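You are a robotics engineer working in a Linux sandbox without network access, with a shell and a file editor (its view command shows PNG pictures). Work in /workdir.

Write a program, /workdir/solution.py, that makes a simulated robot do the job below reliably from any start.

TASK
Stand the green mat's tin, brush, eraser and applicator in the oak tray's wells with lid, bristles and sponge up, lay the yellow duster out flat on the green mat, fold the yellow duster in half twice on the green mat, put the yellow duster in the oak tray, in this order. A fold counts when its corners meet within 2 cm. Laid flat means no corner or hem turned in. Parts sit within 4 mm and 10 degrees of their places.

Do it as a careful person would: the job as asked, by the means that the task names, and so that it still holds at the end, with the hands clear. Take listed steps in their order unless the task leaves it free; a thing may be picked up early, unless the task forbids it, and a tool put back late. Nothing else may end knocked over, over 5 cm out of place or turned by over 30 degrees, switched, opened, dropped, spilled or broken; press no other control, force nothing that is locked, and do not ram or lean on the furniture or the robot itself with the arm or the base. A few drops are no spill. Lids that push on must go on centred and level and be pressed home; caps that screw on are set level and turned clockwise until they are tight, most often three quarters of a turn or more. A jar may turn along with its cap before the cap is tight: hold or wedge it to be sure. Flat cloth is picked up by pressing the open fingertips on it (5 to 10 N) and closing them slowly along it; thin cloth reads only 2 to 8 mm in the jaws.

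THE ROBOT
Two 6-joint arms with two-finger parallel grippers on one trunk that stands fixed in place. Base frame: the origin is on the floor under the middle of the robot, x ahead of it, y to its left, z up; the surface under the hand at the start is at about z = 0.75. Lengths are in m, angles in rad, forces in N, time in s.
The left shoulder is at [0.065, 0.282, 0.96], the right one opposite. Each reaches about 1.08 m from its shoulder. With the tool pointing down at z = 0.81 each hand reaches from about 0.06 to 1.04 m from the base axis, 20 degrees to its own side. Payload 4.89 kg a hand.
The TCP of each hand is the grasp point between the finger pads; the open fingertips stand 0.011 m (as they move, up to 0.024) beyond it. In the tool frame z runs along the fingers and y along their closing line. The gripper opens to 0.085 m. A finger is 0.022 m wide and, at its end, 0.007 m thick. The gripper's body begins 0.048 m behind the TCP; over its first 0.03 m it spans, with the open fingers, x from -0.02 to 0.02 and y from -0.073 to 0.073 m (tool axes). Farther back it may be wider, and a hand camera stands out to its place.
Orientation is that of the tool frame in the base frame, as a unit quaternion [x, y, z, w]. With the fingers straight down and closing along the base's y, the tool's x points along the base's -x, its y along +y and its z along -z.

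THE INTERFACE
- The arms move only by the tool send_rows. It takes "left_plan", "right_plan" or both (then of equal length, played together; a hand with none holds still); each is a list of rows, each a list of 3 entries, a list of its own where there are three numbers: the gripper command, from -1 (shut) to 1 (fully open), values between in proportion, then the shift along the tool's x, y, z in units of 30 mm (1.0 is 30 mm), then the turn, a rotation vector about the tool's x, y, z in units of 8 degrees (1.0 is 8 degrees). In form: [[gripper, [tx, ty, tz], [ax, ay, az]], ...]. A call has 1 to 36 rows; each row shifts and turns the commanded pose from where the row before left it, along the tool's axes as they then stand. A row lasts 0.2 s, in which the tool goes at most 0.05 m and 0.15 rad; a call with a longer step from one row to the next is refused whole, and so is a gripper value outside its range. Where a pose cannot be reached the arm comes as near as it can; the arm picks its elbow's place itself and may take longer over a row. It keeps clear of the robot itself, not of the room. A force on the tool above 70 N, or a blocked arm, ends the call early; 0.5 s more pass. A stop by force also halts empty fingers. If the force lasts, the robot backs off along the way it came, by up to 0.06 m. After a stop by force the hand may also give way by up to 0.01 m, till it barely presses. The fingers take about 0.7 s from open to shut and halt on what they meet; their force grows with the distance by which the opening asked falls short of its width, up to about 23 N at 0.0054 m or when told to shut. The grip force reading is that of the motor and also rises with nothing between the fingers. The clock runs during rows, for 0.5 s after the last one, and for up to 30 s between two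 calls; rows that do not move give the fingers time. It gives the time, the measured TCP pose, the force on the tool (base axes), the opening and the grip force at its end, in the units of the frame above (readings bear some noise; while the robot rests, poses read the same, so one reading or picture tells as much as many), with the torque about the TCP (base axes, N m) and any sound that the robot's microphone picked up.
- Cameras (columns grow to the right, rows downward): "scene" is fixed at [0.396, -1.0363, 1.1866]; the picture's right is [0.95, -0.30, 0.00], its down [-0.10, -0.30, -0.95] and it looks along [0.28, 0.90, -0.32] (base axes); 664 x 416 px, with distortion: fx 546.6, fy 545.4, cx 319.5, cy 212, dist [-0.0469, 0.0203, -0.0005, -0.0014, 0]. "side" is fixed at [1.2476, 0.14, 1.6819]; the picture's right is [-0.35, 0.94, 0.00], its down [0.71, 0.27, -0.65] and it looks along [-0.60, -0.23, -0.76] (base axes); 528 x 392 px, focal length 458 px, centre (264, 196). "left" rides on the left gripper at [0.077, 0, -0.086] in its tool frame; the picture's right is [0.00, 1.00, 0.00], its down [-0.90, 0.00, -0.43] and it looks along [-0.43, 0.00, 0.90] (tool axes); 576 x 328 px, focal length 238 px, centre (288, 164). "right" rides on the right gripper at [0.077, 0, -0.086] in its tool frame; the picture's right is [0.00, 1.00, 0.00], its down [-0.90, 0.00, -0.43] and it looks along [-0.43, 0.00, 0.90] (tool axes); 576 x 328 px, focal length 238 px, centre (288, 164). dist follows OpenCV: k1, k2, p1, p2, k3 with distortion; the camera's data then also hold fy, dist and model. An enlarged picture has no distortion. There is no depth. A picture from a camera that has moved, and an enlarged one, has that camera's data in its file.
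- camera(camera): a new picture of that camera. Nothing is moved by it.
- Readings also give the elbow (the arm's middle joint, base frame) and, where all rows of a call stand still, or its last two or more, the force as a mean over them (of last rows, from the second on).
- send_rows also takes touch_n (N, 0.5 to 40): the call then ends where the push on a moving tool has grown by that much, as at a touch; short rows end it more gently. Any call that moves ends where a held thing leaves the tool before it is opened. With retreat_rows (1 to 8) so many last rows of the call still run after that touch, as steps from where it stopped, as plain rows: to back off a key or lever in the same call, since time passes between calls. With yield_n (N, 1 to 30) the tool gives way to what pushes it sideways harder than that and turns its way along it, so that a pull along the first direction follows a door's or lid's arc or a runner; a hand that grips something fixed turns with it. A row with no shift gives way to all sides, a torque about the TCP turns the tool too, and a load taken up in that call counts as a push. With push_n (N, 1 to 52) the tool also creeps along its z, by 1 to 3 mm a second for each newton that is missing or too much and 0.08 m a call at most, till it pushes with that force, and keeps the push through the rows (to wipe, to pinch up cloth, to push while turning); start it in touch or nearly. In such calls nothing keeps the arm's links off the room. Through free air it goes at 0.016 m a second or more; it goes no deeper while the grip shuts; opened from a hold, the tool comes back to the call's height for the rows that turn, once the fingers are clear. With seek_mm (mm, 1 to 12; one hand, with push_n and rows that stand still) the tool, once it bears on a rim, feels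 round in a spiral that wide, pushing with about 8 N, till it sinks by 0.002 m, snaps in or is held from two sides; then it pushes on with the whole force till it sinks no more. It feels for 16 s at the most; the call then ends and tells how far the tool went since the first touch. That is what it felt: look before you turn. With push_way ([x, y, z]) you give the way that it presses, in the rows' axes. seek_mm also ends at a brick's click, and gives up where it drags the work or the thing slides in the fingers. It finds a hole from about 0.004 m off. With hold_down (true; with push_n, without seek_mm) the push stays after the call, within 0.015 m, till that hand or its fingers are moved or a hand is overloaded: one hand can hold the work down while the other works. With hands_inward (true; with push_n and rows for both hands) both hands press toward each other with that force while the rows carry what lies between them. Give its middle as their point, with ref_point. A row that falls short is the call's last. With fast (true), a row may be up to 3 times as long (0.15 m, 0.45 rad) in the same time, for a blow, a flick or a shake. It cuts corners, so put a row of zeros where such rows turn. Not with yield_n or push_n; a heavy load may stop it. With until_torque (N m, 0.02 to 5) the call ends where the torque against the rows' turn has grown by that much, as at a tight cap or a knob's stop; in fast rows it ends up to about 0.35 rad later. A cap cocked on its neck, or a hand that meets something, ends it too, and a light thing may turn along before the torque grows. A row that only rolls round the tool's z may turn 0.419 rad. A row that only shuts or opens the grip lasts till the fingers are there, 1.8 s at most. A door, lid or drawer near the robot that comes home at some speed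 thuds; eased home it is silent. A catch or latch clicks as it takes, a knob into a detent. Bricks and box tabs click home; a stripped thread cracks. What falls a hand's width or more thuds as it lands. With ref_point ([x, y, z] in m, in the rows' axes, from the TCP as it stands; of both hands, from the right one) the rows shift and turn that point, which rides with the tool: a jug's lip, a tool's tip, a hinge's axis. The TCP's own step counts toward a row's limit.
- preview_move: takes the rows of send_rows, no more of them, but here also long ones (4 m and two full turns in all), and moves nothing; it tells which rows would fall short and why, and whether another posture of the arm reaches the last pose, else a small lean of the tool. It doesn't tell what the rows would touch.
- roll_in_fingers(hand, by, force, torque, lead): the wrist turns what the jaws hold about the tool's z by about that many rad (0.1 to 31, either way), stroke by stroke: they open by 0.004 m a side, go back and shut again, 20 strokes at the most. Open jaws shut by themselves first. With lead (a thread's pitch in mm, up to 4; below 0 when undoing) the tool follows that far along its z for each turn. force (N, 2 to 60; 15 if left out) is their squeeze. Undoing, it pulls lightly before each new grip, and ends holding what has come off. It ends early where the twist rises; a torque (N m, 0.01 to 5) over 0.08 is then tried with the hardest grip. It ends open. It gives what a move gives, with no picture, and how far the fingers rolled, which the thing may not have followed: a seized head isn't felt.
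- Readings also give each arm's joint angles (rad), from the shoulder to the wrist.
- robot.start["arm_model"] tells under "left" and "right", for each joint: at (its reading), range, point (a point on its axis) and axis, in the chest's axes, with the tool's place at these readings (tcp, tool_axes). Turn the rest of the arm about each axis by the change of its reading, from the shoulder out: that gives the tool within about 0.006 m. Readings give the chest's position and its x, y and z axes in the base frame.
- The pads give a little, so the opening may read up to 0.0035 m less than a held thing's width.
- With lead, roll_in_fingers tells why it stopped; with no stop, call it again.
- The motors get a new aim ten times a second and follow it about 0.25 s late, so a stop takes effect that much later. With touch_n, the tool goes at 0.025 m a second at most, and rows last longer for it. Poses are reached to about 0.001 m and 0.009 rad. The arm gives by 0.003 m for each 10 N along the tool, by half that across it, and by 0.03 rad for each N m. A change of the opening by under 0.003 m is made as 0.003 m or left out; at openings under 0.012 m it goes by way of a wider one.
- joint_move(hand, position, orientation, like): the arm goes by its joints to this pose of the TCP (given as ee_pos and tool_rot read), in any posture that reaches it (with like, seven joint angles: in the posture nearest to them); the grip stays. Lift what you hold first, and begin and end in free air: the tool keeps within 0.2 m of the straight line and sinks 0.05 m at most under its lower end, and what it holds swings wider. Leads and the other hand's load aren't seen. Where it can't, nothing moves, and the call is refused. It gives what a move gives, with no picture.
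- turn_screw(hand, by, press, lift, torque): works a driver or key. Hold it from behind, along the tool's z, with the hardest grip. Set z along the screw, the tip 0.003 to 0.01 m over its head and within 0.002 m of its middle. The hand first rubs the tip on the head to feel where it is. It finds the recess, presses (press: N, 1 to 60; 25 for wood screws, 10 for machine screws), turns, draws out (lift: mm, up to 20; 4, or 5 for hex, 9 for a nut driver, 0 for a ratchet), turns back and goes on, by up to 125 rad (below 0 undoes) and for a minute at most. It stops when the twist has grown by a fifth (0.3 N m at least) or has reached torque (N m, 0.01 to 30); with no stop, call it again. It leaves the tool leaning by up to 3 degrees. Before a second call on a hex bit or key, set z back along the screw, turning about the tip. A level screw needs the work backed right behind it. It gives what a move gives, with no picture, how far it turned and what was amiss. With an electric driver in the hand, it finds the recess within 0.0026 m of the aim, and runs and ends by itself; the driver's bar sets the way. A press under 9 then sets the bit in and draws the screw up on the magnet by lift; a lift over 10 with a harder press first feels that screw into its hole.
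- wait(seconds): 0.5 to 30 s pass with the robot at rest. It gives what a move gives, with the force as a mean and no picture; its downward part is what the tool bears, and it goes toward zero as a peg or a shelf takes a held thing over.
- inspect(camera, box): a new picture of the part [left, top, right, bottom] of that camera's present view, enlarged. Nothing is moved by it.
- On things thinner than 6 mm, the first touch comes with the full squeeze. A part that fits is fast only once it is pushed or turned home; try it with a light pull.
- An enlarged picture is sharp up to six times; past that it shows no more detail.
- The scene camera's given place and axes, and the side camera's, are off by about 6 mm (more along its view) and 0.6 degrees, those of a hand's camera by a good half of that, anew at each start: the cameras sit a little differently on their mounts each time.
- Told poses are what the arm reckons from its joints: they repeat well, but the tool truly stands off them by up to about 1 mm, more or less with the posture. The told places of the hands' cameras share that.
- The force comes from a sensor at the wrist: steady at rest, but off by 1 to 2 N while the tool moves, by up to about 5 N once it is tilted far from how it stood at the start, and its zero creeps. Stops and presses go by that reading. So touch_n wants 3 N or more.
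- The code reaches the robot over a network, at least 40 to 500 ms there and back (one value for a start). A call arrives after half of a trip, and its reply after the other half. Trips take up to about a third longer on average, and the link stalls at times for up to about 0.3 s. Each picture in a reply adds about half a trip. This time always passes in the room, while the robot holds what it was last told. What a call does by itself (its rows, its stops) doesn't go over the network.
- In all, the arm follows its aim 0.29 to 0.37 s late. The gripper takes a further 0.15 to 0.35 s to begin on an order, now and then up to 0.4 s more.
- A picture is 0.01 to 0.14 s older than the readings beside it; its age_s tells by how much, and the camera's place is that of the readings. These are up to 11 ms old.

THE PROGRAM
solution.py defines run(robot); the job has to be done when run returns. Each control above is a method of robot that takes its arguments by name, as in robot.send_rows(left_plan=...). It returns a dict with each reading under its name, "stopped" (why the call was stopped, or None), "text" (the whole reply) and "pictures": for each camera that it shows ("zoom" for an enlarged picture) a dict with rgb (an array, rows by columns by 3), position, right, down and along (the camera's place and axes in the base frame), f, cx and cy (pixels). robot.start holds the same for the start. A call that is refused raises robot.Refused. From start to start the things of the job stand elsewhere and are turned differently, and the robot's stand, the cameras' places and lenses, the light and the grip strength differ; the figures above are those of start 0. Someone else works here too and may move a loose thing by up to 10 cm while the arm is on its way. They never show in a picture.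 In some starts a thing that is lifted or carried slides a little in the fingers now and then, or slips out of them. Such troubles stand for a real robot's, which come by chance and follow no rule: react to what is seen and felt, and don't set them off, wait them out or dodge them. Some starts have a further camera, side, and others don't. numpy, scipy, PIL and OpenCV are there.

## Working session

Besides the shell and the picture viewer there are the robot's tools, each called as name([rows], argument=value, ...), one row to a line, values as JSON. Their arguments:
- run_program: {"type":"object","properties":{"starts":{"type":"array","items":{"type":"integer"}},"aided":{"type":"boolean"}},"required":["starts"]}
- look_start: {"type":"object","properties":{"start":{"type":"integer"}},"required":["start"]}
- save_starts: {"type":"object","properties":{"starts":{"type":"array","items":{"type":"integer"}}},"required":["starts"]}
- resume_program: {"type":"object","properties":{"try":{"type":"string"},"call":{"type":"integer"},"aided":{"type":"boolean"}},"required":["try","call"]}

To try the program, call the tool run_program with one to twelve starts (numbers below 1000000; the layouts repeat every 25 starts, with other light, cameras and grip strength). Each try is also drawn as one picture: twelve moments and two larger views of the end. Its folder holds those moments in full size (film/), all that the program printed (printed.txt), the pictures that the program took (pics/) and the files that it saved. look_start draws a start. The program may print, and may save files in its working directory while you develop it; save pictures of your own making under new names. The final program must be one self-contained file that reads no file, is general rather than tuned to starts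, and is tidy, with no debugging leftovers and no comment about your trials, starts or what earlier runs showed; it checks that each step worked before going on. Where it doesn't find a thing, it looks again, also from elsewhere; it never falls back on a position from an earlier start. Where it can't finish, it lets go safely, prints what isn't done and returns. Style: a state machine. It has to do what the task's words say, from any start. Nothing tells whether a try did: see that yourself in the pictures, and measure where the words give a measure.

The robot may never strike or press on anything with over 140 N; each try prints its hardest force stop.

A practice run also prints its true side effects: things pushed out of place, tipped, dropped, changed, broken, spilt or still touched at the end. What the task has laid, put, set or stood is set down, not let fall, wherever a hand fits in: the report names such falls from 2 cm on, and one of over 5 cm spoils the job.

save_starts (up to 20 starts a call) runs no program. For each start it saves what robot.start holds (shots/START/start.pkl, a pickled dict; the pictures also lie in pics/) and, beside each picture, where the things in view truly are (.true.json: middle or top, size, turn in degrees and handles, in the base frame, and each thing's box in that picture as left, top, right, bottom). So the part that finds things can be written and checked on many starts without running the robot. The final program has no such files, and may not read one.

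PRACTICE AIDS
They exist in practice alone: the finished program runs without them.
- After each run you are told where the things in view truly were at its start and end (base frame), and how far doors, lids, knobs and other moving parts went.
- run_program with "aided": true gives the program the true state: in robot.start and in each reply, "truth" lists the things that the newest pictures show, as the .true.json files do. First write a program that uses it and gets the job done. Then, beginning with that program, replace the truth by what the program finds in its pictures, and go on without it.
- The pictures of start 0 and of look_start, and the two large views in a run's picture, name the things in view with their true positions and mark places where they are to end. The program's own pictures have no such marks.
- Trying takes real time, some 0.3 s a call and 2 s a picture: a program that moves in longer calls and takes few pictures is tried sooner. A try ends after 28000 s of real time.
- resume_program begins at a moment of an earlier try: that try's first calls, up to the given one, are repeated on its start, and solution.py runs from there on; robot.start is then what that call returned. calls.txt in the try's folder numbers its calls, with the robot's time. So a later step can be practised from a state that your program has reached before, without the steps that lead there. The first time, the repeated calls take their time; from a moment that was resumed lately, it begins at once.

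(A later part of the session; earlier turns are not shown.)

```bash
cd /workdir/runs; for s in 0 4; do echo "=== $s"; sed -n '/STATE prepare/,$p' 071_start$s/notes.txt | cut -c1-230 | grep -v " hem \| tip " ; done
```

```text
=== 0
135 t=205 STATE prepare
150 t=227 calibrate right [761.5 25.01] -0.001284 [0.7482 1.245 3.468 6.956 -1.055 -2.854] 0.3834
154 t=234 STATE spread
160 t=242 pick left [0.5363 0.2162] 0.7626
161 t=242    TRUTH heap [[503 282 759] [525 203 759] [692 275 751] [612 379 751]] open 0.28 top 0.809 d01 12 23 30 02 13 [82 182 131 146 189 196]
167 t=258 pinched 0 [[left 0.036 0 0.0016]] [0.002]
176 t=276    TRUTH hanging [[718 -172 1037] [756 -136 1298] [730 -163 1077] [804 -126 949]] open 0.14 top 1.318 d01 12 23 30 02 13 [266 224 152 131 43 352]
186 t=288    TRUTH hanging [[717 -172 1037] [756 -136 1298] [729 -162 1077] [804 -126 949]] open 0.14 top 1.318 d01 12 23 30 02 13 [266 224 153 132 43 352]
188 t=293 length 0.34
191 t=299 stretch 0.177 0.177
192 t=299    TRUTH stretched [[686 -293 936] [627 -112 1152] [700 -313 989] [766 -456 1135]] open 0.23 top 1.182 d01 12 23 30 02 13 [288 269 215 269 58 371]
196 t=314 STATE lay_out
199 t=319 box [0.5973 -0.3232] -10.34 [127.7 253.0] corners [[7.21 47.9] [22.4 46.41] [93.3 -17.49] [65.92 12.86]] fill 1.455
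200 t=319    TRUTH box [[774 -244 760] [496 -164 763] [738 -289 760] [656 -501 766]] open 0.53 top 0.803 d01 12 23 30 02 13 [289 272 227 283 58 373]
200 t=319 lay False [-0.01275 -0.1] 4.551 0.2896
206 t=337 pinched 0 [[left 0.044 0 0.002] [right 0.044 0 0.0024]] [0.002 0.0024]
208 t=346 stretch 0.1317 0.1317
210 t=347    TRUTH hang [[898 -424 1035] [879 -134 1039] [935 -148 816] [896 -415 797]] open 0.14 top 1.059 d01 12 23 30 02 13 [291 230 271 238 354 371]
213 t=357 STATE lay_out
216 t=362 box [0.677 -0.2874] 9.713 [265.6 291.8] corners [[1.925 -6.468] [-5.305 0.4811] [-5.362 2.183] [-1.9 2.073]] fill 1.001
217 t=362    TRUTH box [[596 -447 760] [548 -159 769] [779 -119 760] [830 -411 760]] open 0.88 top 0.77 d01 12 23 30 02 13 [292 235 296 237 376 378]
217 t=362 lay True [-0.025 -0.1] -0.4494 0.2945
223 t=381 pinched 0 [[left 0.036 0 0.0036] [right 0.036 0 0.0032]] [0.002 0.002]
226 t=388    TRUTH hang [[859 -439 780] [856 -145 779] [866 -146 1046] [880 -434 1034]] open 0.08 top 1.055 d01 12 23 30 02 13 [294 267 289 255 396 386]
229 t=398 STATE lay_out
232 t=403 box [0.6792 -0.2909] -0.4122 [290.2 296.2] corners [[1.977 2.267] [-2.926 -0.5711] [-1.938 -1.166] [-8.103 0.2286]] fill 0.9993
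233 t=403    TRUTH box [[822 -441 760] [825 -144 760] [549 -144 773] [538 -435 782]] open 0.98 top 0.782 d01 12 23 30 02 13 [297 276 291 285 404 409]
233 t=403 STATE smooth
243 t=422 SETBACK a hand was stopped: stopped in row 2 (right hand): the force on the tool passed its limit at 70 N (the readings are from after the stop); the commanded pose is now the measured one
244 t=422    TRUTH setback [[820 -443 760] [820 -148 760] [535 -150 774] [523 -446 767]] open 0.97 top 0.774 d01 12 23 30 02 13 [295 285 296 297 409 421]
246 t=425 STATE lay_out
249 t=429 box [0.6722 -0.2953] -0.09201 [295.1 296.9] corners [[3.453 3.121] [-2.291 -2.556] [-2.61 -0.7765] [-5.178 -0.1468]] fill 1.001
250 t=429    TRUTH box [[820 -443 760] [820 -148 760] [535 -150 774] [523 -446 767]] open 0.97 top 0.774 d01 12 23 30 02 13 [295 285 296 297 409 421]
250 t=429 STATE smooth
273 t=471 box [0.672 -0.2952] 0.07064 [295.3 296.8] corners [[2.959 2.955] [-2.806 -2.33] [-1.667 -1.175] [-0.3188 -0.1738]] fill 1.002
274 t=471    TRUTH box [[819 -443 760] [820 -147 760] [528 -149 769] [524 -446 767]] open 0.98 top 0.77 d01 12 23 30 02 13 [296 292 297 295 414 421]
274 t=471 STATE fold
274 t=471 strip [0.02669 -0.07] -0.2078
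280 t=490 pinched 0 [[right 0.04 0 0.0024] [left 0.04 0 0.002]] [0.0024 0.002]
283 t=496    TRUTH hang [[842 -422 790] [554 -365 790] [554 -367 794] [845 -429 792]] open 0.08 top 0.936 d01 12 23 30 02 13 [294 4 298 8 293 298]
287 t=504    TRUTH strip [[858 -357 761] [568 -296 764] [572 -292 770] [861 -354 771]] open 0.51 top 0.782 d01 12 23 30 02 13 [296 8 296 11 293 299]
289 t=513 flag [0.6101 -0.2502 0.9154] [0.5875 -0.24 0.809]
291 t=513    TRUTH flag [[837 -335 760] [587 -225 789] [580 -245 791] [839 -329 773]] open 0.31 top 0.928 d01 12 23 30 02 13 [275 21 273 14 274 273]
293 t=517 clamp [0.6078 -0.2437 0.7985] 0.002
295 t=517    TRUTH clamp [[837 -335 760] [587 -239 785] [585 -239 789] [839 -329 774]] open 0.29 top 0.928 d01 12 23 30 02 13 [269 4 270 15 271 268]
298 t=525    TRUTH hang [[420 -275 785] [394 -320 1073] [395 -316 1075] [431 -285 790]] open 0.08 top 1.082 d01 12 23 30 02 13 [293 5 289 16 294 288]
300 t=533    TRUTH hover [[516 -294 760] [599 -322 854] [599 -318 856] [526 -305 760]] open 0.29 top 0.863 d01 12 23 30 02 13 [128 4 121 15 129 120]
301 t=533 resting [0.5294 -0.2422] [0.5239 -0.1581] [0 0] [-6.103 84.08] 0.08431
301 t=533 SETBACK the strip's end did not come to lie straight
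302 t=533    TRUTH setback [[516 -294 760] [599 -322 854] [599 -318 856] [526 -305 760]] open 0.29 top 0.863 d01 12 23 30 02 13 [128 4 121 15 129 120]
309 t=553 STATE lay_out
312 t=557 box [0.6405 -0.235] -5.228 [219.4 99.8] corners [[14.93 -45.18] [-0.6776 5.135] [11.6 -9.193] [-10.76 15.29]] fill 1.027
313 t=557    TRUTH box [[675 -285 760] [510 -208 763] [513 -210 763] [700 -307 760]] open 0.25 top 0.805 d01 12 23 30 02 13 [182 4 211 33 179 214]
313 t=557 STATE spread
316 t=560 pick right [0.708 -0.2933] 1.039
317 t=560    TRUTH heap [[675 -285 760] [510 -208 763] [513 -210 763] [700 -307 760]] open 0.25 top 0.805 d01 12 23 30 02 13 [182 4 211 33 179 214]
323 t=576 pinched 0 [[right 0.036 0 0.0044]] [0.0016]
331 t=589    TRUTH hanging [[773 -130 1064] [743 -141 987] [755 -133 1074] [807 -121 1209]] open 0.14 top 1.296 d01 12 23 30 02 13 [83 88 145 149 21 232]
333 t=595 length 0.2463
346 t=618    TRUTH hanging [[793 -150 1271] [782 -121 1250] [760 -137 1050] [666 -140 1043]] open 0.11 top 1.354 d01 12 23 30 02 13 [37 202 94 261 224 238]
348 t=626 length 0.2528
356 t=642 SETBACK the duster is not in the fingers
357 t=642    TRUTH setback [[380 432 1036] [395 374 1019] [420 422 822] [473 369 827]] open 0.1 top 1.148 d01 12 23 30 02 13 [62 204 75 237 218 207]
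359 t=645 STATE spread
380 t=678 SETBACK the duster was not found
381 t=678    TRUTH setback [[347 334 1] [468 316 0] [262 404 1] [180 173 8]] open 0.5 top 0.033 d01 12 23 30 02 13 [122 224 245 232 110 322]
383 t=681 STATE spread
407 t=718 SETBACK the duster was not found
408 t=718    TRUTH setback [[347 334 1] [468 316 0] [262 404 1] [180 173 8]] open 0.5 top 0.033 d01 12 23 30 02 13 [122 224 245 232 110 322]
410 t=722 STATE spread
434 t=759 SETBACK the duster was not found
435 t=759    TRUTH setback [[347 334 1] [468 316 0] [262 404 1] [180 173 8]] open 0.5 top 0.033 d01 12 23 30 02 13 [122 224 245 232 110 322]
437 t=762 STATE spread
461 t=799 SETBACK the duster was not found
462 t=799    TRUTH setback [[347 334 1] [468 316 0] [262 404 1] [180 173 8]] open 0.5 top 0.033 d01 12 23 30 02 13 [122 224 245 232 110 322]
464 t=803 STATE spread
488 t=840 SETBACK the duster was not found
489 t=840    TRUTH setback [[347 334 1] [468 316 0] [262 404 1] [180 173 8]] open 0.5 top 0.033 d01 12 23 30 02 13 [122 224 245 232 110 322]
491 t=843 STATE spread
515 t=880 SETBACK the duster was not found
516 t=880    TRUTH setback [[347 334 1] [468 316 0] [262 404 1] [180 173 8]] open 0.5 top 0.033 d01 12 23 30 02 13 [122 224 245 232 110 322]
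518 t=884 STATE spread
542 t=921 SETBACK the duster was not found
543 t=921    TRUTH setback [[347 334 1] [468 316 0] [262 404 1] [180 173 8]] open 0.5 top 0.033 d01 12 23 30 02 13 [122 224 245 232 110 322]
=== 4
138 t=234 STATE prepare
142 t=240 STATE spread
148 t=249 pick left [0.6415 0.2054] -0.5203
149 t=249    TRUTH heap [[623 215 757] [657 143 761] [831 201 751] [744 295 751]] open 0.29 top 0.806 d01 12 23 30 02 13 [80 184 128 145 209 175]
155 t=262 pinched 0 [[left 0.036 0 0.0016]] [0.0016]
163 t=278    TRUTH hanging [[766 -233 1292] [717 -229 1062] [710 -251 943] [772 -218 1102]] open 0.09 top 1.316 d01 12 23 30 02 13 [235 121 174 191 354 69]
165 t=282 length 0.339
168 t=289 stretch 0.1765 0.1765
169 t=289    TRUTH stretched [[771 -209 1138] [837 -381 964] [917 -579 1152] [849 -378 1012]] open 0.18 top 1.182 d01 12 23 30 02 13 [253 285 254 225 398 50]
173 t=301 STATE lay_out
179 t=311 box [0.7563 -0.4386] -11.98 [136.1 259.6] corners [[1.827 44.44] [27.96 48.81] [68.17 -28.04] [75.54 17.42]] fill 1.279
180 t=311    TRUTH box [[648 -260 760] [909 -366 769] [814 -632 760] [879 -380 764]] open 0.53 top 0.784 d01 12 23 30 02 13 [282 283 260 260 407 33]
180 t=311 lay False [-0.09665 -0.13] 25 0.2862
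186 t=331 pinched 0 [[left 0.036 0.12 0.0024] [right 0.044 0 0.002]] [0.002 0.002]
188 t=338 stretch 0.13 0.1284
190 t=340    TRUTH hang [[875 -210 1034] [997 -472 1041] [968 -458 795] [974 -443 1069]] open 0.12 top 1.073 d01 12 23 30 02 13 [289 248 274 256 357 46]
193 t=350 STATE lay_out
196 t=356 box [0.7097 -0.506] -28.18 [227.4 171.7] corners [[15.09 -84.47] [-71.77 18.37] [59.44 34.62] [41.45 -14.04]] fill 1.015
197 t=356    TRUTH box [[599 -347 733] [714 -601 770] [921 -480 760] [665 -593 760]] open 0.48 top 0.774 d01 12 23 30 02 13 [281 240 280 256 349 51]
197 t=356 lay False [-0.09665 -0.13] 25 0.2639
203 t=378 pinched 0 [[left 0.036 0.33 0] [right 0.044 0 0.0052]] [0 0.0012]
207 t=390 pinched 1 [[left 0.044 0.36 0.0028]] [0]
212 t=399 pinched 2 [[left 0.054 0.48 0]] [0]
212 t=399 SETBACK the duster is not in the fingers
213 t=399    TRUTH setback [[599 -370 710] [721 -602 799] [917 -483 760] [664 -594 760]] open 0.47 top 0.799 d01 12 23 30 02 13 [277 233 276 239 341 70]
216 t=404 STATE lay_out
219 t=410 box [0.7147 -0.5105] -27.88 [228.7 170.4] corners [[16.57 -77.82] [-68.35 16.85] [49.84 32.24] [35.49 -39.78]] fill 1.003
220 t=410    TRUTH box [[599 -370 710] [727 -601 774] [917 -483 760] [664 -594 760]] open 0.47 top 0.776 d01 12 23 30 02 13 [272 224 276 239 341 65]
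220 t=410 lay False [-0.09665 -0.13] 25 0.2445
226 t=426 pinched 0 [[left 0.044 0.45 0.0072] [right 0.044 0 0.0024]] [0.002 0.0024]
228 t=433 stretch 0.1166 0.1108
230 t=435    TRUTH hang [[837 -229 945] [970 -455 1061] [978 -418 857] [854 -281 878]] open 0.17 top 1.061 d01 12 23 30 02 13 [287 207 186 86 252 278]
233 t=446 STATE lay_out
236 t=452 box [0.7067 -0.4211] 33.13 [193.8 239.9] corners [[24.38 8.462] [3.657 -1.521] [-28.16 11.92] [-54.48 29.32]] fill 1.051
237 t=452    TRUTH box [[627 -311 761] [672 -593 760] [857 -464 760] [709 -277 760]] open 0.56 top 0.796 d01 12 23 30 02 13 [286 226 238 89 276 318]
237 t=452 lay False [-0.09665 -0.13] 25 0.2582
243 t=472 pinched 0 [[left 0.044 0.21 0.0044] [right 0.044 0 0.004]] [0.002 0.002]
245 t=479 stretch 0.1248 0.1137
247 t=481    TRUTH hang [[942 -231 876] [941 -416 804] [989 -455 1042] [906 -241 1010]] open 0.15 top 1.073 d01 12 23 30 02 13 [199 246 232 139 283 273]
250 t=491 STATE lay_out
253 t=497 box [0.714 -0.4322] 31.05 [215.5 226.7] corners [[2.718 12.38] [15.7 -9.74] [0.6575 -9.452] [-17.25 22.32]] fill 1.05
254 t=497    TRUTH box [[754 -284 760] [875 -453 761] [707 -585 760] [584 -350 766]] open 0.6 top 0.791 d01 12 23 30 02 13 [208 214 265 182 305 309]
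254 t=497 STATE spread
260 t=506 pick right [0.6162 -0.4132] 0
261 t=506    TRUTH heap [[754 -284 760] [875 -453 761] [707 -585 760] [584 -350 766]] open 0.6 top 0.791 d01 12 23 30 02 13 [208 214 265 182 305 309]
268 t=525 pinched 0 [[right 0.05 0 0.0068]] [0]
268 t=525 SETBACK the duster is not in the fingers
269 t=525    TRUTH setback [[726 -295 761] [870 -445 760] [732 -533 761] [555 -380 666]] open 0.54 top 0.788 d01 12 23 30 02 13 [208 164 253 213 238 335]
271 t=528 STATE spread
274 t=531 pick right [0.626 -0.4293] 0
275 t=531    TRUTH heap [[726 -295 761] [870 -445 760] [732 -533 761] [555 -380 666]] open 0.54 top 0.788 d01 12 23 30 02 13 [208 164 253 213 238 335]
281 t=543 pinched 0 [[right 0.05 0 0.0016]] [0.0016]
289 t=558    TRUTH hanging [[736 -306 984] [790 -251 982] [707 -234 1184] [745 -297 1153]] open 0.12 top 1.297 d01 12 23 30 02 13 [77 219 80 169 215 183]
299 t=569    TRUTH hanging [[736 -306 984] [790 -251 982] [707 -233 1184] [745 -298 1153]] open 0.12 top 1.297 d01 12 23 30 02 13 [77 219 81 169 215 183]
309 t=580    TRUTH hanging [[737 -305 984] [790 -251 982] [707 -234 1184] [745 -297 1153]] open 0.12 top 1.297 d01 12 23 30 02 13 [76 219 80 169 214 183]
319 t=592    TRUTH hanging [[736 -306 984] [790 -252 982] [707 -233 1184] [745 -298 1153]] open 0.12 top 1.297 d01 12 23 30 02 13 [76 219 81 169 215 183]
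322 t=598 SETBACK the duster's lowest corner was missed
323 t=598    TRUTH setback [[736 -305 984] [791 -251 982] [708 -233 1184] [745 -297 1153]] open 0.12 top 1.297 d01 12 23 30 02 13 [77 219 80 169 214 183]
330 t=616 STATE spread
333 t=621 pick right [0.7492 -0.3223] -1.895
334 t=621    TRUTH heap [[779 -357 760] [838 -401 760] [754 -306 760] [742 -267 762]] open 0.25 top 0.803 d01 12 23 30 02 13 [74 127 41 97 57 165]
340 t=637 pinched 0 [[right 0.036 0 0.0024]] [0.0024]
349 t=655    TRUTH hanging [[763 -220 931] [759 -296 1050] [759 -272 1296] [790 -242 1053]] open 0.11 top 1.3 d01 12 23 30 02 13 [141 247 247 127 369 62]
351 t=660 length 0.3578
354 t=667 stretch 0.1859 0.1859
355 t=667    TRUTH stretched [[753 -209 1175] [830 -381 981] [918 -581 1147] [815 -410 1009]] open 0.16 top 1.18 d01 12 23 30 02 13 [270 274 243 268 408 43]
359 t=679 STATE lay_out
365 t=690 box [0.792 -0.4152] 27.12 [175.9 256.3] corners [[11.16 66.78] [20.49 -107.6] [-27.47 67.91] [-8.589 73.7]] fill 0.9637
366 t=690    TRUTH box [[635 -279 782] [897 -370 766] [791 -628 769] [855 -404 759]] open 0.5 top 0.784 d01 12 23 30 02 13 [278 279 233 254 382 54]
366 t=690 lay False [-0.09665 -0.13] 25 0.2879
372 t=709 pinched 0 [[left 0.036 0.06 0.008] [right 0.044 0 0.0044]] [0.0024 0.002]
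374 t=717 stretch 0.1307 0.1307
376 t=719    TRUTH hang [[868 -233 1055] [996 -471 1043] [983 -471 808] [856 -239 840]] open 0.11 top 1.067 d01 12 23 30 02 13 [271 235 266 215 362 339]
379 t=729 STATE lay_out
382 t=735 box [0.7401 -0.4423] 26.95 [249.0 275.6] corners [[4.641 -7.637] [4.084 -0.2543] [-4.875 -14.61] [-28.97 -8.913]] fill 1
383 t=735    TRUTH box [[584 -362 719] [707 -595 773] [917 -502 768] [779 -284 759]] open 0.79 top 0.773 d01 12 23 30 02 13 [269 230 258 214 365 320]
383 t=735 lay False [-0.09665 -0.13] 25 0.2609
389 t=754 pinched 0 [[left 0.044 0.54 0.002] [right 0.044 0 0.0048]] [0.0016 0.002]
391 t=762 stretch 0.1244 0.1176
393 t=764    TRUTH hang [[850 -211 794] [975 -453 794] [995 -463 1041] [866 -212 1038]] open 0.11 top 1.057 d01 12 23 30 02 13 [272 248 282 245 381 360]
396 t=775 STATE lay_out
399 t=781 box [0.7373 -0.4102] 25.01 [247.1 292.2] corners [[2.928 2.934] [-18.32 -5.685] [1.099 3.131] [-16.01 -26.13]] fill 1
400 t=781    TRUTH box [[787 -223 769] [895 -482 760] [711 -585 763] [591 -336 730]] open 0.84 top 0.785 d01 12 23 30 02 13 [281 211 278 230 370 339]
400 t=781 lay True [-0.03275 -0.095] 5 0.2916
406 t=800 pinched 0 [[left 0.036 0.36 0.0064] [right 0.036 0 0.0076]] [0.002 0.0024]
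409 t=808    TRUTH hang [[938 -230 1047] [989 -500 1055] [979 -534 831] [925 -264 829]] open 0.08 top 1.081 d01 12 23 30 02 13 [275 227 275 221 375 333]
412 t=812 STATE lay_out
418 t=820 box [0.9639 -0.323] 10.33 [104.8 248.7] corners [[-17.72 23.97] [-6.575 0.2554] [36.19 9.58] [0.9786 -8.522]] fill 1.005
419 t=820    TRUTH box [[997 -180 764] [1025 -427 766] [967 -475 760] [920 -211 767]] open 0.3 top 0.802 d01 12 23 30 02 13 [249 76 268 83 297 240]
419 t=820 STATE spread
422 t=824 pick right [0.9678 -0.4663] 0.6174
423 t=824    TRUTH heap [[997 -180 764] [1025 -427 766] [967 -475 760] [920 -211 767]] open 0.3 top 0.802 d01 12 23 30 02 13 [249 76 268 83 297 240]
429 t=837 pinched 0 [[right 0.036 0.03 0.0016]] [0.0016]
437 t=851    TRUTH hanging [[707 -268 953] [827 -229 1097] [774 -277 1282] [748 -237 1033]] open 0.12 top 1.299 d01 12 23 30 02 13 [191 198 254 95 336 102]
439 t=855 length 0.3331
452 t=879    TRUTH hanging [[765 -249 1280] [741 -325 1097] [753 -219 949] [755 -241 1053]] open 0.1 top 1.311 d01 12 23 30 02 13 [200 182 106 227 333 96]
454 t=886 length 0.3255
467 t=910    TRUTH hanging [[688 -186 968] [771 -206 1041] [749 -266 1263] [794 -236 1130]] open 0.11 top 1.324 d01 12 23 30 02 13 [112 231 144 200 312 97]
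469 t=914 length 0.3303
482 t=937    TRUTH hanging [[764 -233 1296] [782 -244 1049] [792 -283 951] [736 -254 1122]] open 0.11 top 1.315 d01 12 23 30 02 13 [248 106 182 177 350 87]
484 t=941 length 0.3382
487 t=948 stretch 0.1761 0.1761
488 t=948    TRUTH stretched [[769 -210 1144] [826 -370 939] [915 -558 1139] [828 -352 981]] open 0.24 top 1.177 d01 12 23 30 02 13 [266 289 274 224 377 46]
492 t=960 STATE lay_out
```

```bash
cd /workdir/runs; for s in 6 7 19; do echo "=== $s"; sed -n '/STATE prepare/,$p' 071_start$s/notes.txt | cut -c1-200 | grep -v " hem \| tip \|STATE\|calibrate" | sed 's/d01 12 23 30 02 13/d/' ; done
```

```text
=== 6
151 t=300 pick left [0.5583 0.2254] 1.051
152 t=300    TRUTH heap [[531 286 751] [553 210 761] [731 298 751] [617 380 751]] open 0.3 top 0.801 d [80 199 140 127 200 182]
158 t=316 pinched 0 [[left 0.036 0 0.0016]] [0.0016]
167 t=337    TRUTH hanging [[772 -192 1055] [761 -177 1295] [748 -194 1080] [838 -211 962]] open 0.16 top 1.315 d [241 216 149 116 35 343]
177 t=354    TRUTH hanging [[772 -192 1056] [761 -177 1295] [749 -195 1080] [837 -212 962]] open 0.16 top 1.316 d [240 216 148 116 33 343]
179 t=361 length 0.326
192 t=388    TRUTH hanging [[746 -185 1038] [757 -120 946] [789 -216 1096] [764 -216 1292]] open 0.15 top 1.325 d [113 181 198 257 79 359]
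194 t=398 length 0.3409
197 t=407 stretch 0.1775 0.1775
198 t=407    TRUTH stretched [[704 -328 956] [651 -152 1170] [731 -339 1003] [817 -517 1143]] open 0.2 top 1.19 d [282 263 242 289 55 402]
208 t=432 box [0.6139 -0.4113] -14.1 [145.8 157.3] corners [[-5.765 39.13] [38.99 50.72] [86.35 80.81] [59.3 93.69]] fill 2.168
209 t=432    TRUTH box [[810 -296 760] [528 -213 756] [767 -329 760] [690 -566 760]] open 0.57 top 0.791 d [294 266 249 295 54 388]
209 t=432 lay False [-0.05275 -0.1] 5 0.293
215 t=454 pinched 0 [[left 0.044 0 0.002] [right 0.044 0 0.0024]] [0.002 0.0024]
218 t=463    TRUTH hang [[904 -470 1036] [882 -178 1037] [939 -193 827] [890 -452 793]] open 0.14 top 1.061 d [293 218 266 244 349 367]
224 t=483 box [0.6821 -0.3318] 10.82 [254.2 291.1] corners [[8.479 1.128] [-2.566 -0.07137] [-6.665 3.743] [-7.432 -1.027]] fill 1.004
225 t=483    TRUTH box [[604 -497 760] [574 -206 776] [774 -161 760] [834 -453 760]] open 0.84 top 0.778 d [293 206 298 234 377 359]
225 t=483 lay True [-0.045 -0.105] 0 0.2941
231 t=504 pinched 0 [[left 0.036 0.12 0.002] [right 0.036 0 0.002]] [0.002 0.002]
234 t=512    TRUTH hang [[869 -487 780] [875 -197 777] [890 -190 1042] [888 -487 1048]] open 0.07 top 1.062 d [290 266 297 269 397 397]
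240 t=530 box [0.7033 -0.3371] -0.008103 [289.6 297.1] corners [[-4.008 1.302] [-1.958 -1.542] [-3.382 0.1426] [-5.817 -0.9789]] fill 0.9976
241 t=530    TRUTH box [[848 -487 760] [847 -188 760] [569 -189 773] [568 -485 774]] open 0.97 top 0.775 d [299 278 296 280 408 408]
264 t=582 box [0.6985 -0.3378] -0.06426 [296.7 297.9] corners [[-3.011 4.064] [-1.504 -1.885] [-3.32 -0.2331] [-0.2364 0.1297]] fill 1
265 t=582    TRUTH box [[846 -487 760] [846 -189 760] [555 -190 771] [557 -487 773]] open 0.97 top 0.773 d [298 291 297 289 416 415]
265 t=582 strip [-0.015 -0.07] -0.2
271 t=604 pinched 0 [[right 0.04 0 0.002] [left 0.04 0 0.0056]] [0.002 0.002]
274 t=612    TRUTH hang [[846 -475 791] [557 -412 789] [556 -420 794] [847 -480 796]] open 0.09 top 0.935 d [296 9 297 7 295 298]
278 t=621    TRUTH strip [[860 -406 762] [569 -345 764] [573 -340 771] [864 -397 773]] open 0.51 top 0.78 d [297 9 297 15 295 300]
280 t=630 flag [0.6103 -0.2992 0.9145] [0.5871 -0.2891 0.809]
282 t=630    TRUTH flag [[844 -382 761] [592 -270 787] [571 -305 792] [844 -375 773]] open 0.31 top 0.926 d [277 41 282 14 285 273]
284 t=641 clamp [0.6083 -0.2936 0.7973] 0.0024
286 t=641    TRUTH clamp [[843 -382 761] [593 -290 781] [581 -289 787] [843 -375 774]] open 0.29 top 0.926 d [267 13 276 15 279 264]
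289 t=651    TRUTH hang [[457 -329 781] [438 -370 1069] [436 -367 1079] [468 -349 791]] open 0.08 top 1.082 d [292 11 290 25 301 280]
291 t=660    TRUTH hover [[546 -348 760] [643 -371 851] [639 -367 859] [562 -368 760]] open 0.3 top 0.862 d [135 10 125 26 137 122]
292 t=660 resting [0.5649 -0.366] [0.5553 -0.2206] [-6.564 -73.96] [-16.19 71.41] 0.1457
293 t=664 down [0.5712 -0.2354 0.7736] [0.5947 -0.3541 0.7774]
294 t=664    TRUTH down [[545 -348 760] [584 -370 786] [580 -366 793] [562 -368 760]] open 0.28 top 0.797 d [52 9 38 26 51 34]
302 t=680 taut 0 20.42 [159.2 155.2]
303 t=680    TRUTH taut [[539 -336 760] [569 -362 766] [564 -358 766] [562 -368 760]] open 0.28 top 0.778 d [40 6 12 39 34 11]
309 t=689 box [0.6274 -0.2879] -1.972 [159.2 155.2] corners [[-17.37 4.17] [3.07 -2.539] [-7.778 -1.191] [-6.384 1.888]] fill 1.004
310 t=689    TRUTH box [[539 -336 760] [569 -362 766] [564 -358 766] [562 -368 760]] open 0.28 top 0.778 d [40 6 12 39 34 11]
313 t=696 tray left [811.3 -25.58] 0.0001372 0.4268
320 t=718 fold pinched right 0.0028 [0.6737 -0.2898 0.7686]
320 t=718 sled right -1.571 0.04615 [0.04637 -0.0003754]
321 t=718    TRUTH pinched [[538 -336 760] [569 -362 763] [568 -361 764] [563 -369 760]] open 0.25 top 0.794 d [41 2 10 41 39 10]
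324 t=732    TRUTH in [[922 -108 766] [944 -68 770] [948 -65 770] [949 -84 766]] open 0.26 top 0.806 d [46 5 19 36 50 17]
329 t=742 box [0.8649 -0.02631] 4.684 [155.4 158.6] corners [[5.653 -4.359] [0.135 -16.08] [-8.244 7.094] [1.235 -7.936]] fill 1.006
330 t=742    TRUTH box [[922 -108 766] [944 -69 770] [948 -66 772] [949 -84 766]] open 0.28 top 0.787 d [45 5 19 36 50 16]
=== 7
171 t=323 pick left [0.5799 0.3909] 0.7854
172 t=323    TRUTH heap [[562 451 751] [570 380 765] [734 445 751] [641 527 751]] open 0.26 top 0.808 d [73 177 124 110 172 164]
178 t=341 pinched 0 [[left 0.036 0 0.0035]] [0.0035]
186 t=358    TRUTH hanging [[677 -50 1225] [764 -25 1299] [732 -38 1073] [805 -90 996]] open 0.13 top 1.319 d [117 229 118 265 162 313]
188 t=367 length 0.2941
201 t=392    TRUTH hanging [[749 -54 1058] [752 8 962] [774 -81 1106] [762 -63 1297]] open 0.15 top 1.335 d [114 171 192 240 60 343]
203 t=398 length 0.3284
216 t=423    TRUTH hanging [[755 -56 1071] [760 -33 1302] [755 -53 1075] [741 -110 952]] open 0.16 top 1.328 d [232 228 136 131 5 359]
218 t=432 length 0.3328
231 t=456    TRUTH hanging [[769 -65 1068] [707 -10 955] [737 -15 1077] [764 -75 1306]] open 0.16 top 1.322 d [140 126 238 238 60 361]
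233 t=462 length 0.337
236 t=469 stretch 0.1755 0.1755
237 t=469    TRUTH stretched [[734 -180 971] [681 -15 1155] [760 -206 966] [821 -372 1158]] open 0.21 top 1.178 d [253 280 261 282 37 383]
247 t=494 box [0.7043 -0.2021] 25.4 [177.5 231.1] corners [[20.07 69.72] [19.48 -79.92] [-61.3 34.08] [-0.446 62.35]] fill 1.033
248 t=494    TRUTH box [[804 -154 760] [554 -64 760] [818 -186 762] [689 -417 760]] open 0.48 top 0.79 d [266 291 265 287 35 378]
248 t=494 lay False [-0.065 -0.105] -0.2265 0.2905
254 t=511 pinched 0 [[left 0.044 0 0.0016] [right 0.044 0 0.0016]] [0.0016 0.0016]
257 t=519    TRUTH hang [[878 -313 1007] [896 -39 1037] [898 -90 770] [924 -339 835]] open 0.12 top 1.058 d [276 272 259 180 326 363]
263 t=537 box [0.6823 -0.1922] -9.162 [259.6 283.7] corners [[-17.77 4.314] [-12.9 9.355] [1.719 -0.6037] [14.29 0.6383]] fill 1.015
264 t=537    TRUTH box [[604 -309 761] [564 -29 765] [834 -74 762] [772 -362 760]] open 0.84 top 0.775 d [283 274 295 176 329 393]
264 t=537 lay True [-0.045 -0.105] -0.2265 0.2928
270 t=557 pinched 0 [[left 0.036 0.06 0.0024] [right 0.036 0 0.0024]] [0.0024 0.0024]
273 t=564    TRUTH hang [[878 -337 781] [882 -55 787] [893 -44 1047] [891 -340 1047]] open 0.09 top 1.06 d [282 260 296 266 396 386]
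279 t=584 box [0.7047 -0.1948] -0.8146 [298.0 295.7] corners [[-7.438 0.3817] [-2.996 -4.595] [-6.267 -1.705] [-4.16 3.279]] fill 0.9956
280 t=584    TRUTH box [[848 -342 760] [849 -50 760] [563 -44 771] [564 -339 773]] open 1 top 0.773 d [292 286 295 284 412 406]
303 t=635 box [0.7044 -0.1947] -0.8114 [298.4 295.8] corners [[-2.113 1.082] [-3.645 -4.045] [-5.095 -1.382] [-0.1256 1.192]] fill 0.9989
304 t=635    TRUTH box [[848 -342 760] [850 -49 760] [558 -44 764] [557 -340 770]] open 1 top 0.77 d [293 292 296 291 416 413]
304 t=635 strip [-0.01958 -0.07] -0.204
310 t=655 pinched 0 [[right 0.04 0 0.0032] [left 0.04 0 0.0035]] [0.0019 0.0019]
313 t=662    TRUTH hang [[842 -322 791] [558 -261 793] [556 -269 791] [846 -330 794]] open 0.08 top 0.935 d [290 8 296 9 291 296]
317 t=671    TRUTH strip [[857 -255 764] [569 -194 763] [570 -194 764] [862 -253 770]] open 0.51 top 0.781 d [294 1 298 8 293 299]
319 t=681 flag [0.6116 -0.1498 0.9154] [0.5896 -0.1409 0.809]
321 t=681    TRUTH flag [[841 -231 762] [589 -125 791] [579 -145 791] [844 -228 770]] open 0.3 top 0.927 d [275 22 278 9 277 276]
323 t=686 clamp [0.6107 -0.1463 0.7975] 0.0019
325 t=686    TRUTH clamp [[841 -231 762] [586 -141 792] [582 -141 790] [844 -228 770]] open 0.28 top 0.927 d [272 4 277 9 276 273]
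328 t=695    TRUTH hang [[464 -183 788] [439 -219 1077] [440 -217 1078] [474 -191 794]] open 0.08 top 1.083 d [292 2 287 14 293 287]
330 t=704    TRUTH hover [[566 -199 762] [643 -220 857] [643 -218 859] [574 -209 760]] open 0.29 top 0.863 d [124 3 121 13 125 120]
331 t=704 resting [0.5673 -0.2002] [0.5718 -0.06437] [-8.33 -56.79] [-4.4 79.1] 0.136
332 t=708 down [0.5864 -0.07693 0.7729] [0.5982 -0.1947 0.7784]
333 t=708    TRUTH down [[566 -199 762] [581 -206 792] [581 -204 794] [574 -209 760]] open 0.27 top 0.799 d [34 3 35 13 36 33]
338 t=718 taut 0 1.728 [153.9 151.5]
339 t=718    TRUTH taut [[566 -199 760] [571 -208 763] [575 -206 764] [574 -210 760]] open 0.27 top 0.778 d [11 5 6 14 12 5]
348 t=736 taut 1 1.819 [151.7 151.5]
349 t=736    TRUTH taut [[565 -199 760] [566 -208 762] [569 -205 763] [574 -210 760]] open 0.26 top 0.776 d [9 4 8 14 8 8]
358 t=756 taut 2 6.798 [151.5 151.4]
359 t=756    TRUTH taut [[564 -198 760] [560 -208 761] [563 -205 763] [574 -210 760]] open 0.27 top 0.776 d [11 5 12 16 8 14]
362 t=759 box [0.6384 -0.1365] -0.8165 [151.8 151.6] corners [[-0.07189 -3.942] [-1.193 -0.03634] [-3.983 2.654] [2.793 -2.931]] fill 1.002
363 t=759    TRUTH box [[564 -198 760] [560 -208 761] [563 -205 763] [574 -210 760]] open 0.27 top 0.776 d [11 5 12 16 8 14]
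366 t=765 tray left [812.4 123.0] -0.0004907 0.3585
373 t=785 fold pinched left 0.0016 [0.6789 -0.1372 0.7688]
373 t=785 sled left -1.571 0.2308 [0.04053 -3.881e-05]
374 t=785    TRUTH pinched [[565 -201 760] [562 -210 761] [565 -207 763] [573 -210 760]] open 0.24 top 0.793 d [10 5 9 12 7 11]
377 t=797    TRUTH in [[898 35 766] [905 32 770] [922 64 771] [907 38 766]] open 0.26 top 0.787 d [9 36 30 9 38 7]
382 t=806 box [0.8532 0.1198] -8.401 [154.8 154.5] corners [[-1.356 -4.793] [-11.51 3.158] [-5.994 7.14] [-2.775 -3.939]] fill 0.996
383 t=806    TRUTH box [[899 35 766] [905 32 770] [922 63 771] [907 38 766]] open 0.27 top 0.786 d [8 35 30 9 37 7]
=== 19
167 t=316 pick left [0.6687 0.3225] 0.6281
168 t=316    TRUTH heap [[653 383 751] [654 315 758] [837 398 751] [808 509 751]] open 0.37 top 0.802 d [68 201 115 200 185 248]
174 t=333 pinched 0 [[left 0.036 0 0.0023]] [0.002]
182 t=350    TRUTH hanging [[741 -106 1053] [764 -80 1291] [746 -105 1070] [782 -162 951]] open 0.16 top 1.312 d [241 223 137 123 18 350]
184 t=359 length 0.3361
187 t=366 stretch 0.1751 0.1751
188 t=366    TRUTH stretched [[820 -252 959] [768 -58 1144] [845 -262 995] [914 -423 1168]] open 0.22 top 1.196 d [273 264 246 286 45 394]
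198 t=390 box [0.7223 -0.3137] -16.83 [142.4 154.7] corners [[-0.255 46.04] [41.97 49.27] [75.64 62.9] [60.73 98.13]] fill 2.079
199 t=390    TRUTH box [[893 -224 759] [646 -109 762] [879 -241 760] [790 -472 760]] open 0.53 top 0.792 d [272 268 248 269 22 391]
199 t=390 lay False [-0.09665 -0.135] 25 0.2802
205 t=411 pinched 0 [[left 0.044 0 0.0029] [right 0.044 0 0.0052]] [0.0023 0.002]
207 t=419 stretch 0.133 0.133
209 t=421    TRUTH hang [[993 -319 1020] [878 -59 1037] [906 -58 820] [983 -315 805]] open 0.11 top 1.064 d [285 219 269 215 340 361]
215 t=438 box [0.7371 -0.275] 30.84 [246.9 289.3] corners [[6.922 -4.494] [-5.723 -0.3126] [1.013 4.389] [-36.05 -17.13]] fill 1.007
216 t=438    TRUTH box [[728 -441 761] [592 -190 731] [767 -83 760] [913 -340 760]] open 0.84 top 0.764 d [287 207 296 211 360 356]
216 t=438 lay True [-0.03275 -0.1] 5 0.2941
222 t=458 pinched 0 [[left 0.036 0 0.0032] [right 0.036 0 0.002]] [0.002 0.002]
225 t=465    TRUTH hang [[1002 -364 783] [971 -83 784] [995 -79 1042] [1017 -372 1047]] open 0.08 top 1.06 d [283 259 294 265 385 393]
231 t=482 box [0.8174 -0.2411] 4.509 [298.7 296.9] corners [[-8.149 1.242] [-5.222 -5.952] [-4.852 -1.099] [-1.882 -1.177]] fill 0.9959
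232 t=482    TRUTH box [[972 -375 760] [950 -83 760] [661 -109 772] [691 -400 774]] open 0.99 top 0.774 d [293 290 293 282 409 410]
258 t=536 box [0.8022 -0.2582] 4.726 [296.2 296.6] corners [[-5.389 0.8895] [-8.303 -3.934] [-3.764 -2.054] [1.374 -2.637]] fill 0.9976
259 t=536    TRUTH box [[954 -392 760] [934 -100 760] [642 -128 769] [674 -418 771]] open 0.99 top 0.771 d [293 293 292 281 409 411]
259 t=536 strip [-0.04 -0.07] -0.2
265 t=555 pinched 0 [[right 0.04 0 0.002] [left 0.04 0.06 0.002]] [0.002 0.002]
268 t=561    TRUTH hang [[919 -368 792] [634 -311 789] [631 -312 801] [921 -376 794]] open 0.08 top 0.935 d [291 12 297 8 294 294]
272 t=570    TRUTH strip [[934 -302 762] [646 -248 763] [647 -239 767] [938 -300 772]] open 0.51 top 0.78 d [293 10 297 11 294 297]
274 t=580 flag [0.6954 -0.203 0.9151] [0.6722 -0.1933 0.809]
276 t=580    TRUTH flag [[915 -281 762] [664 -184 786] [657 -200 794] [918 -279 772]] open 0.3 top 0.926 d [270 19 274 11 272 272]
278 t=585 clamp [0.6923 -0.1985 0.7988] 0.002
280 t=585    TRUTH clamp [[914 -281 762] [665 -193 784] [665 -193 791] [916 -279 773]] open 0.27 top 0.926 d [265 7 266 11 266 266]
283 t=594    TRUTH hang [[563 -227 796] [536 -279 1076] [539 -270 1080] [574 -233 797]] open 0.09 top 1.089 d [286 10 288 13 288 285]
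285 t=602    TRUTH hover [[667 -246 760] [739 -279 857] [740 -269 860] [673 -253 760]] open 0.28 top 0.868 d [125 10 121 9 126 120]
286 t=602 resting [0.6675 -0.2447] [0.6753 -0.1076] [-7.951 -49.68] [-0.1913 87.42] 0.1373
287 t=606 down [0.6903 -0.1225 0.7738] [0.6981 -0.2383 0.7794]
288 t=606    TRUTH down [[667 -246 760] [678 -258 793] [680 -249 796] [673 -253 760]] open 0.26 top 0.803 d [37 10 37 9 38 34]
293 t=616 taut 0 2.981 [152.7 150.8]
294 t=616    TRUTH taut [[667 -246 760] [667 -254 765] [670 -247 769] [673 -253 760]] open 0.26 top 0.776 d [9 9 11 9 10 8]
303 t=634 taut 1 6.091 [151.2 151.0]
304 t=634    TRUTH taut [[664 -245 760] [663 -253 765] [665 -246 768] [673 -253 760]] open 0.25 top 0.776 d [9 8 13 12 8 11]
307 t=638 box [0.7414 -0.184] -3.264 [152.3 151.2] corners [[-1.65 -2.11] [-4.517 1.205] [-3.848 2.512] [-5.955 -2.407]] fill 0.9985
308 t=638    TRUTH box [[664 -245 760] [663 -253 765] [665 -246 768] [673 -253 760]] open 0.25 top 0.776 d [9 8 13 12 8 11]
311 t=644 tray left [911.9 74.59] -0.0008744 0.3512
318 t=665 fold pinched right 0.002 [0.7824 -0.1856 0.7689]
318 t=665 sled right 1.571 0.5385 [0.04105 0.0007246]
319 t=665    TRUTH pinched [[662 -246 760] [661 -254 765] [664 -247 768] [672 -254 760]] open 0.23 top 0.784 d [9 8 13 13 8 12]
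322 t=677    TRUTH in [[1049 19 767] [1052 20 776] [1052 41 778] [1052 19 765]] open 0.22 top 0.828 d [10 21 26 4 25 11]
327 t=689 box [0.9743 0.07936] 8.343 [152.9 147.6] corners [[1.096 -2.906] [-5.709 -0.2213] [-3.892 6.487] [-6.592 -1.291]] fill 1
328 t=689    TRUTH box [[1049 18 767] [1052 19 776] [1052 40 779] [1052 18 765]] open 0.26 top 0.784 d [10 21 26 4 25 11]
```

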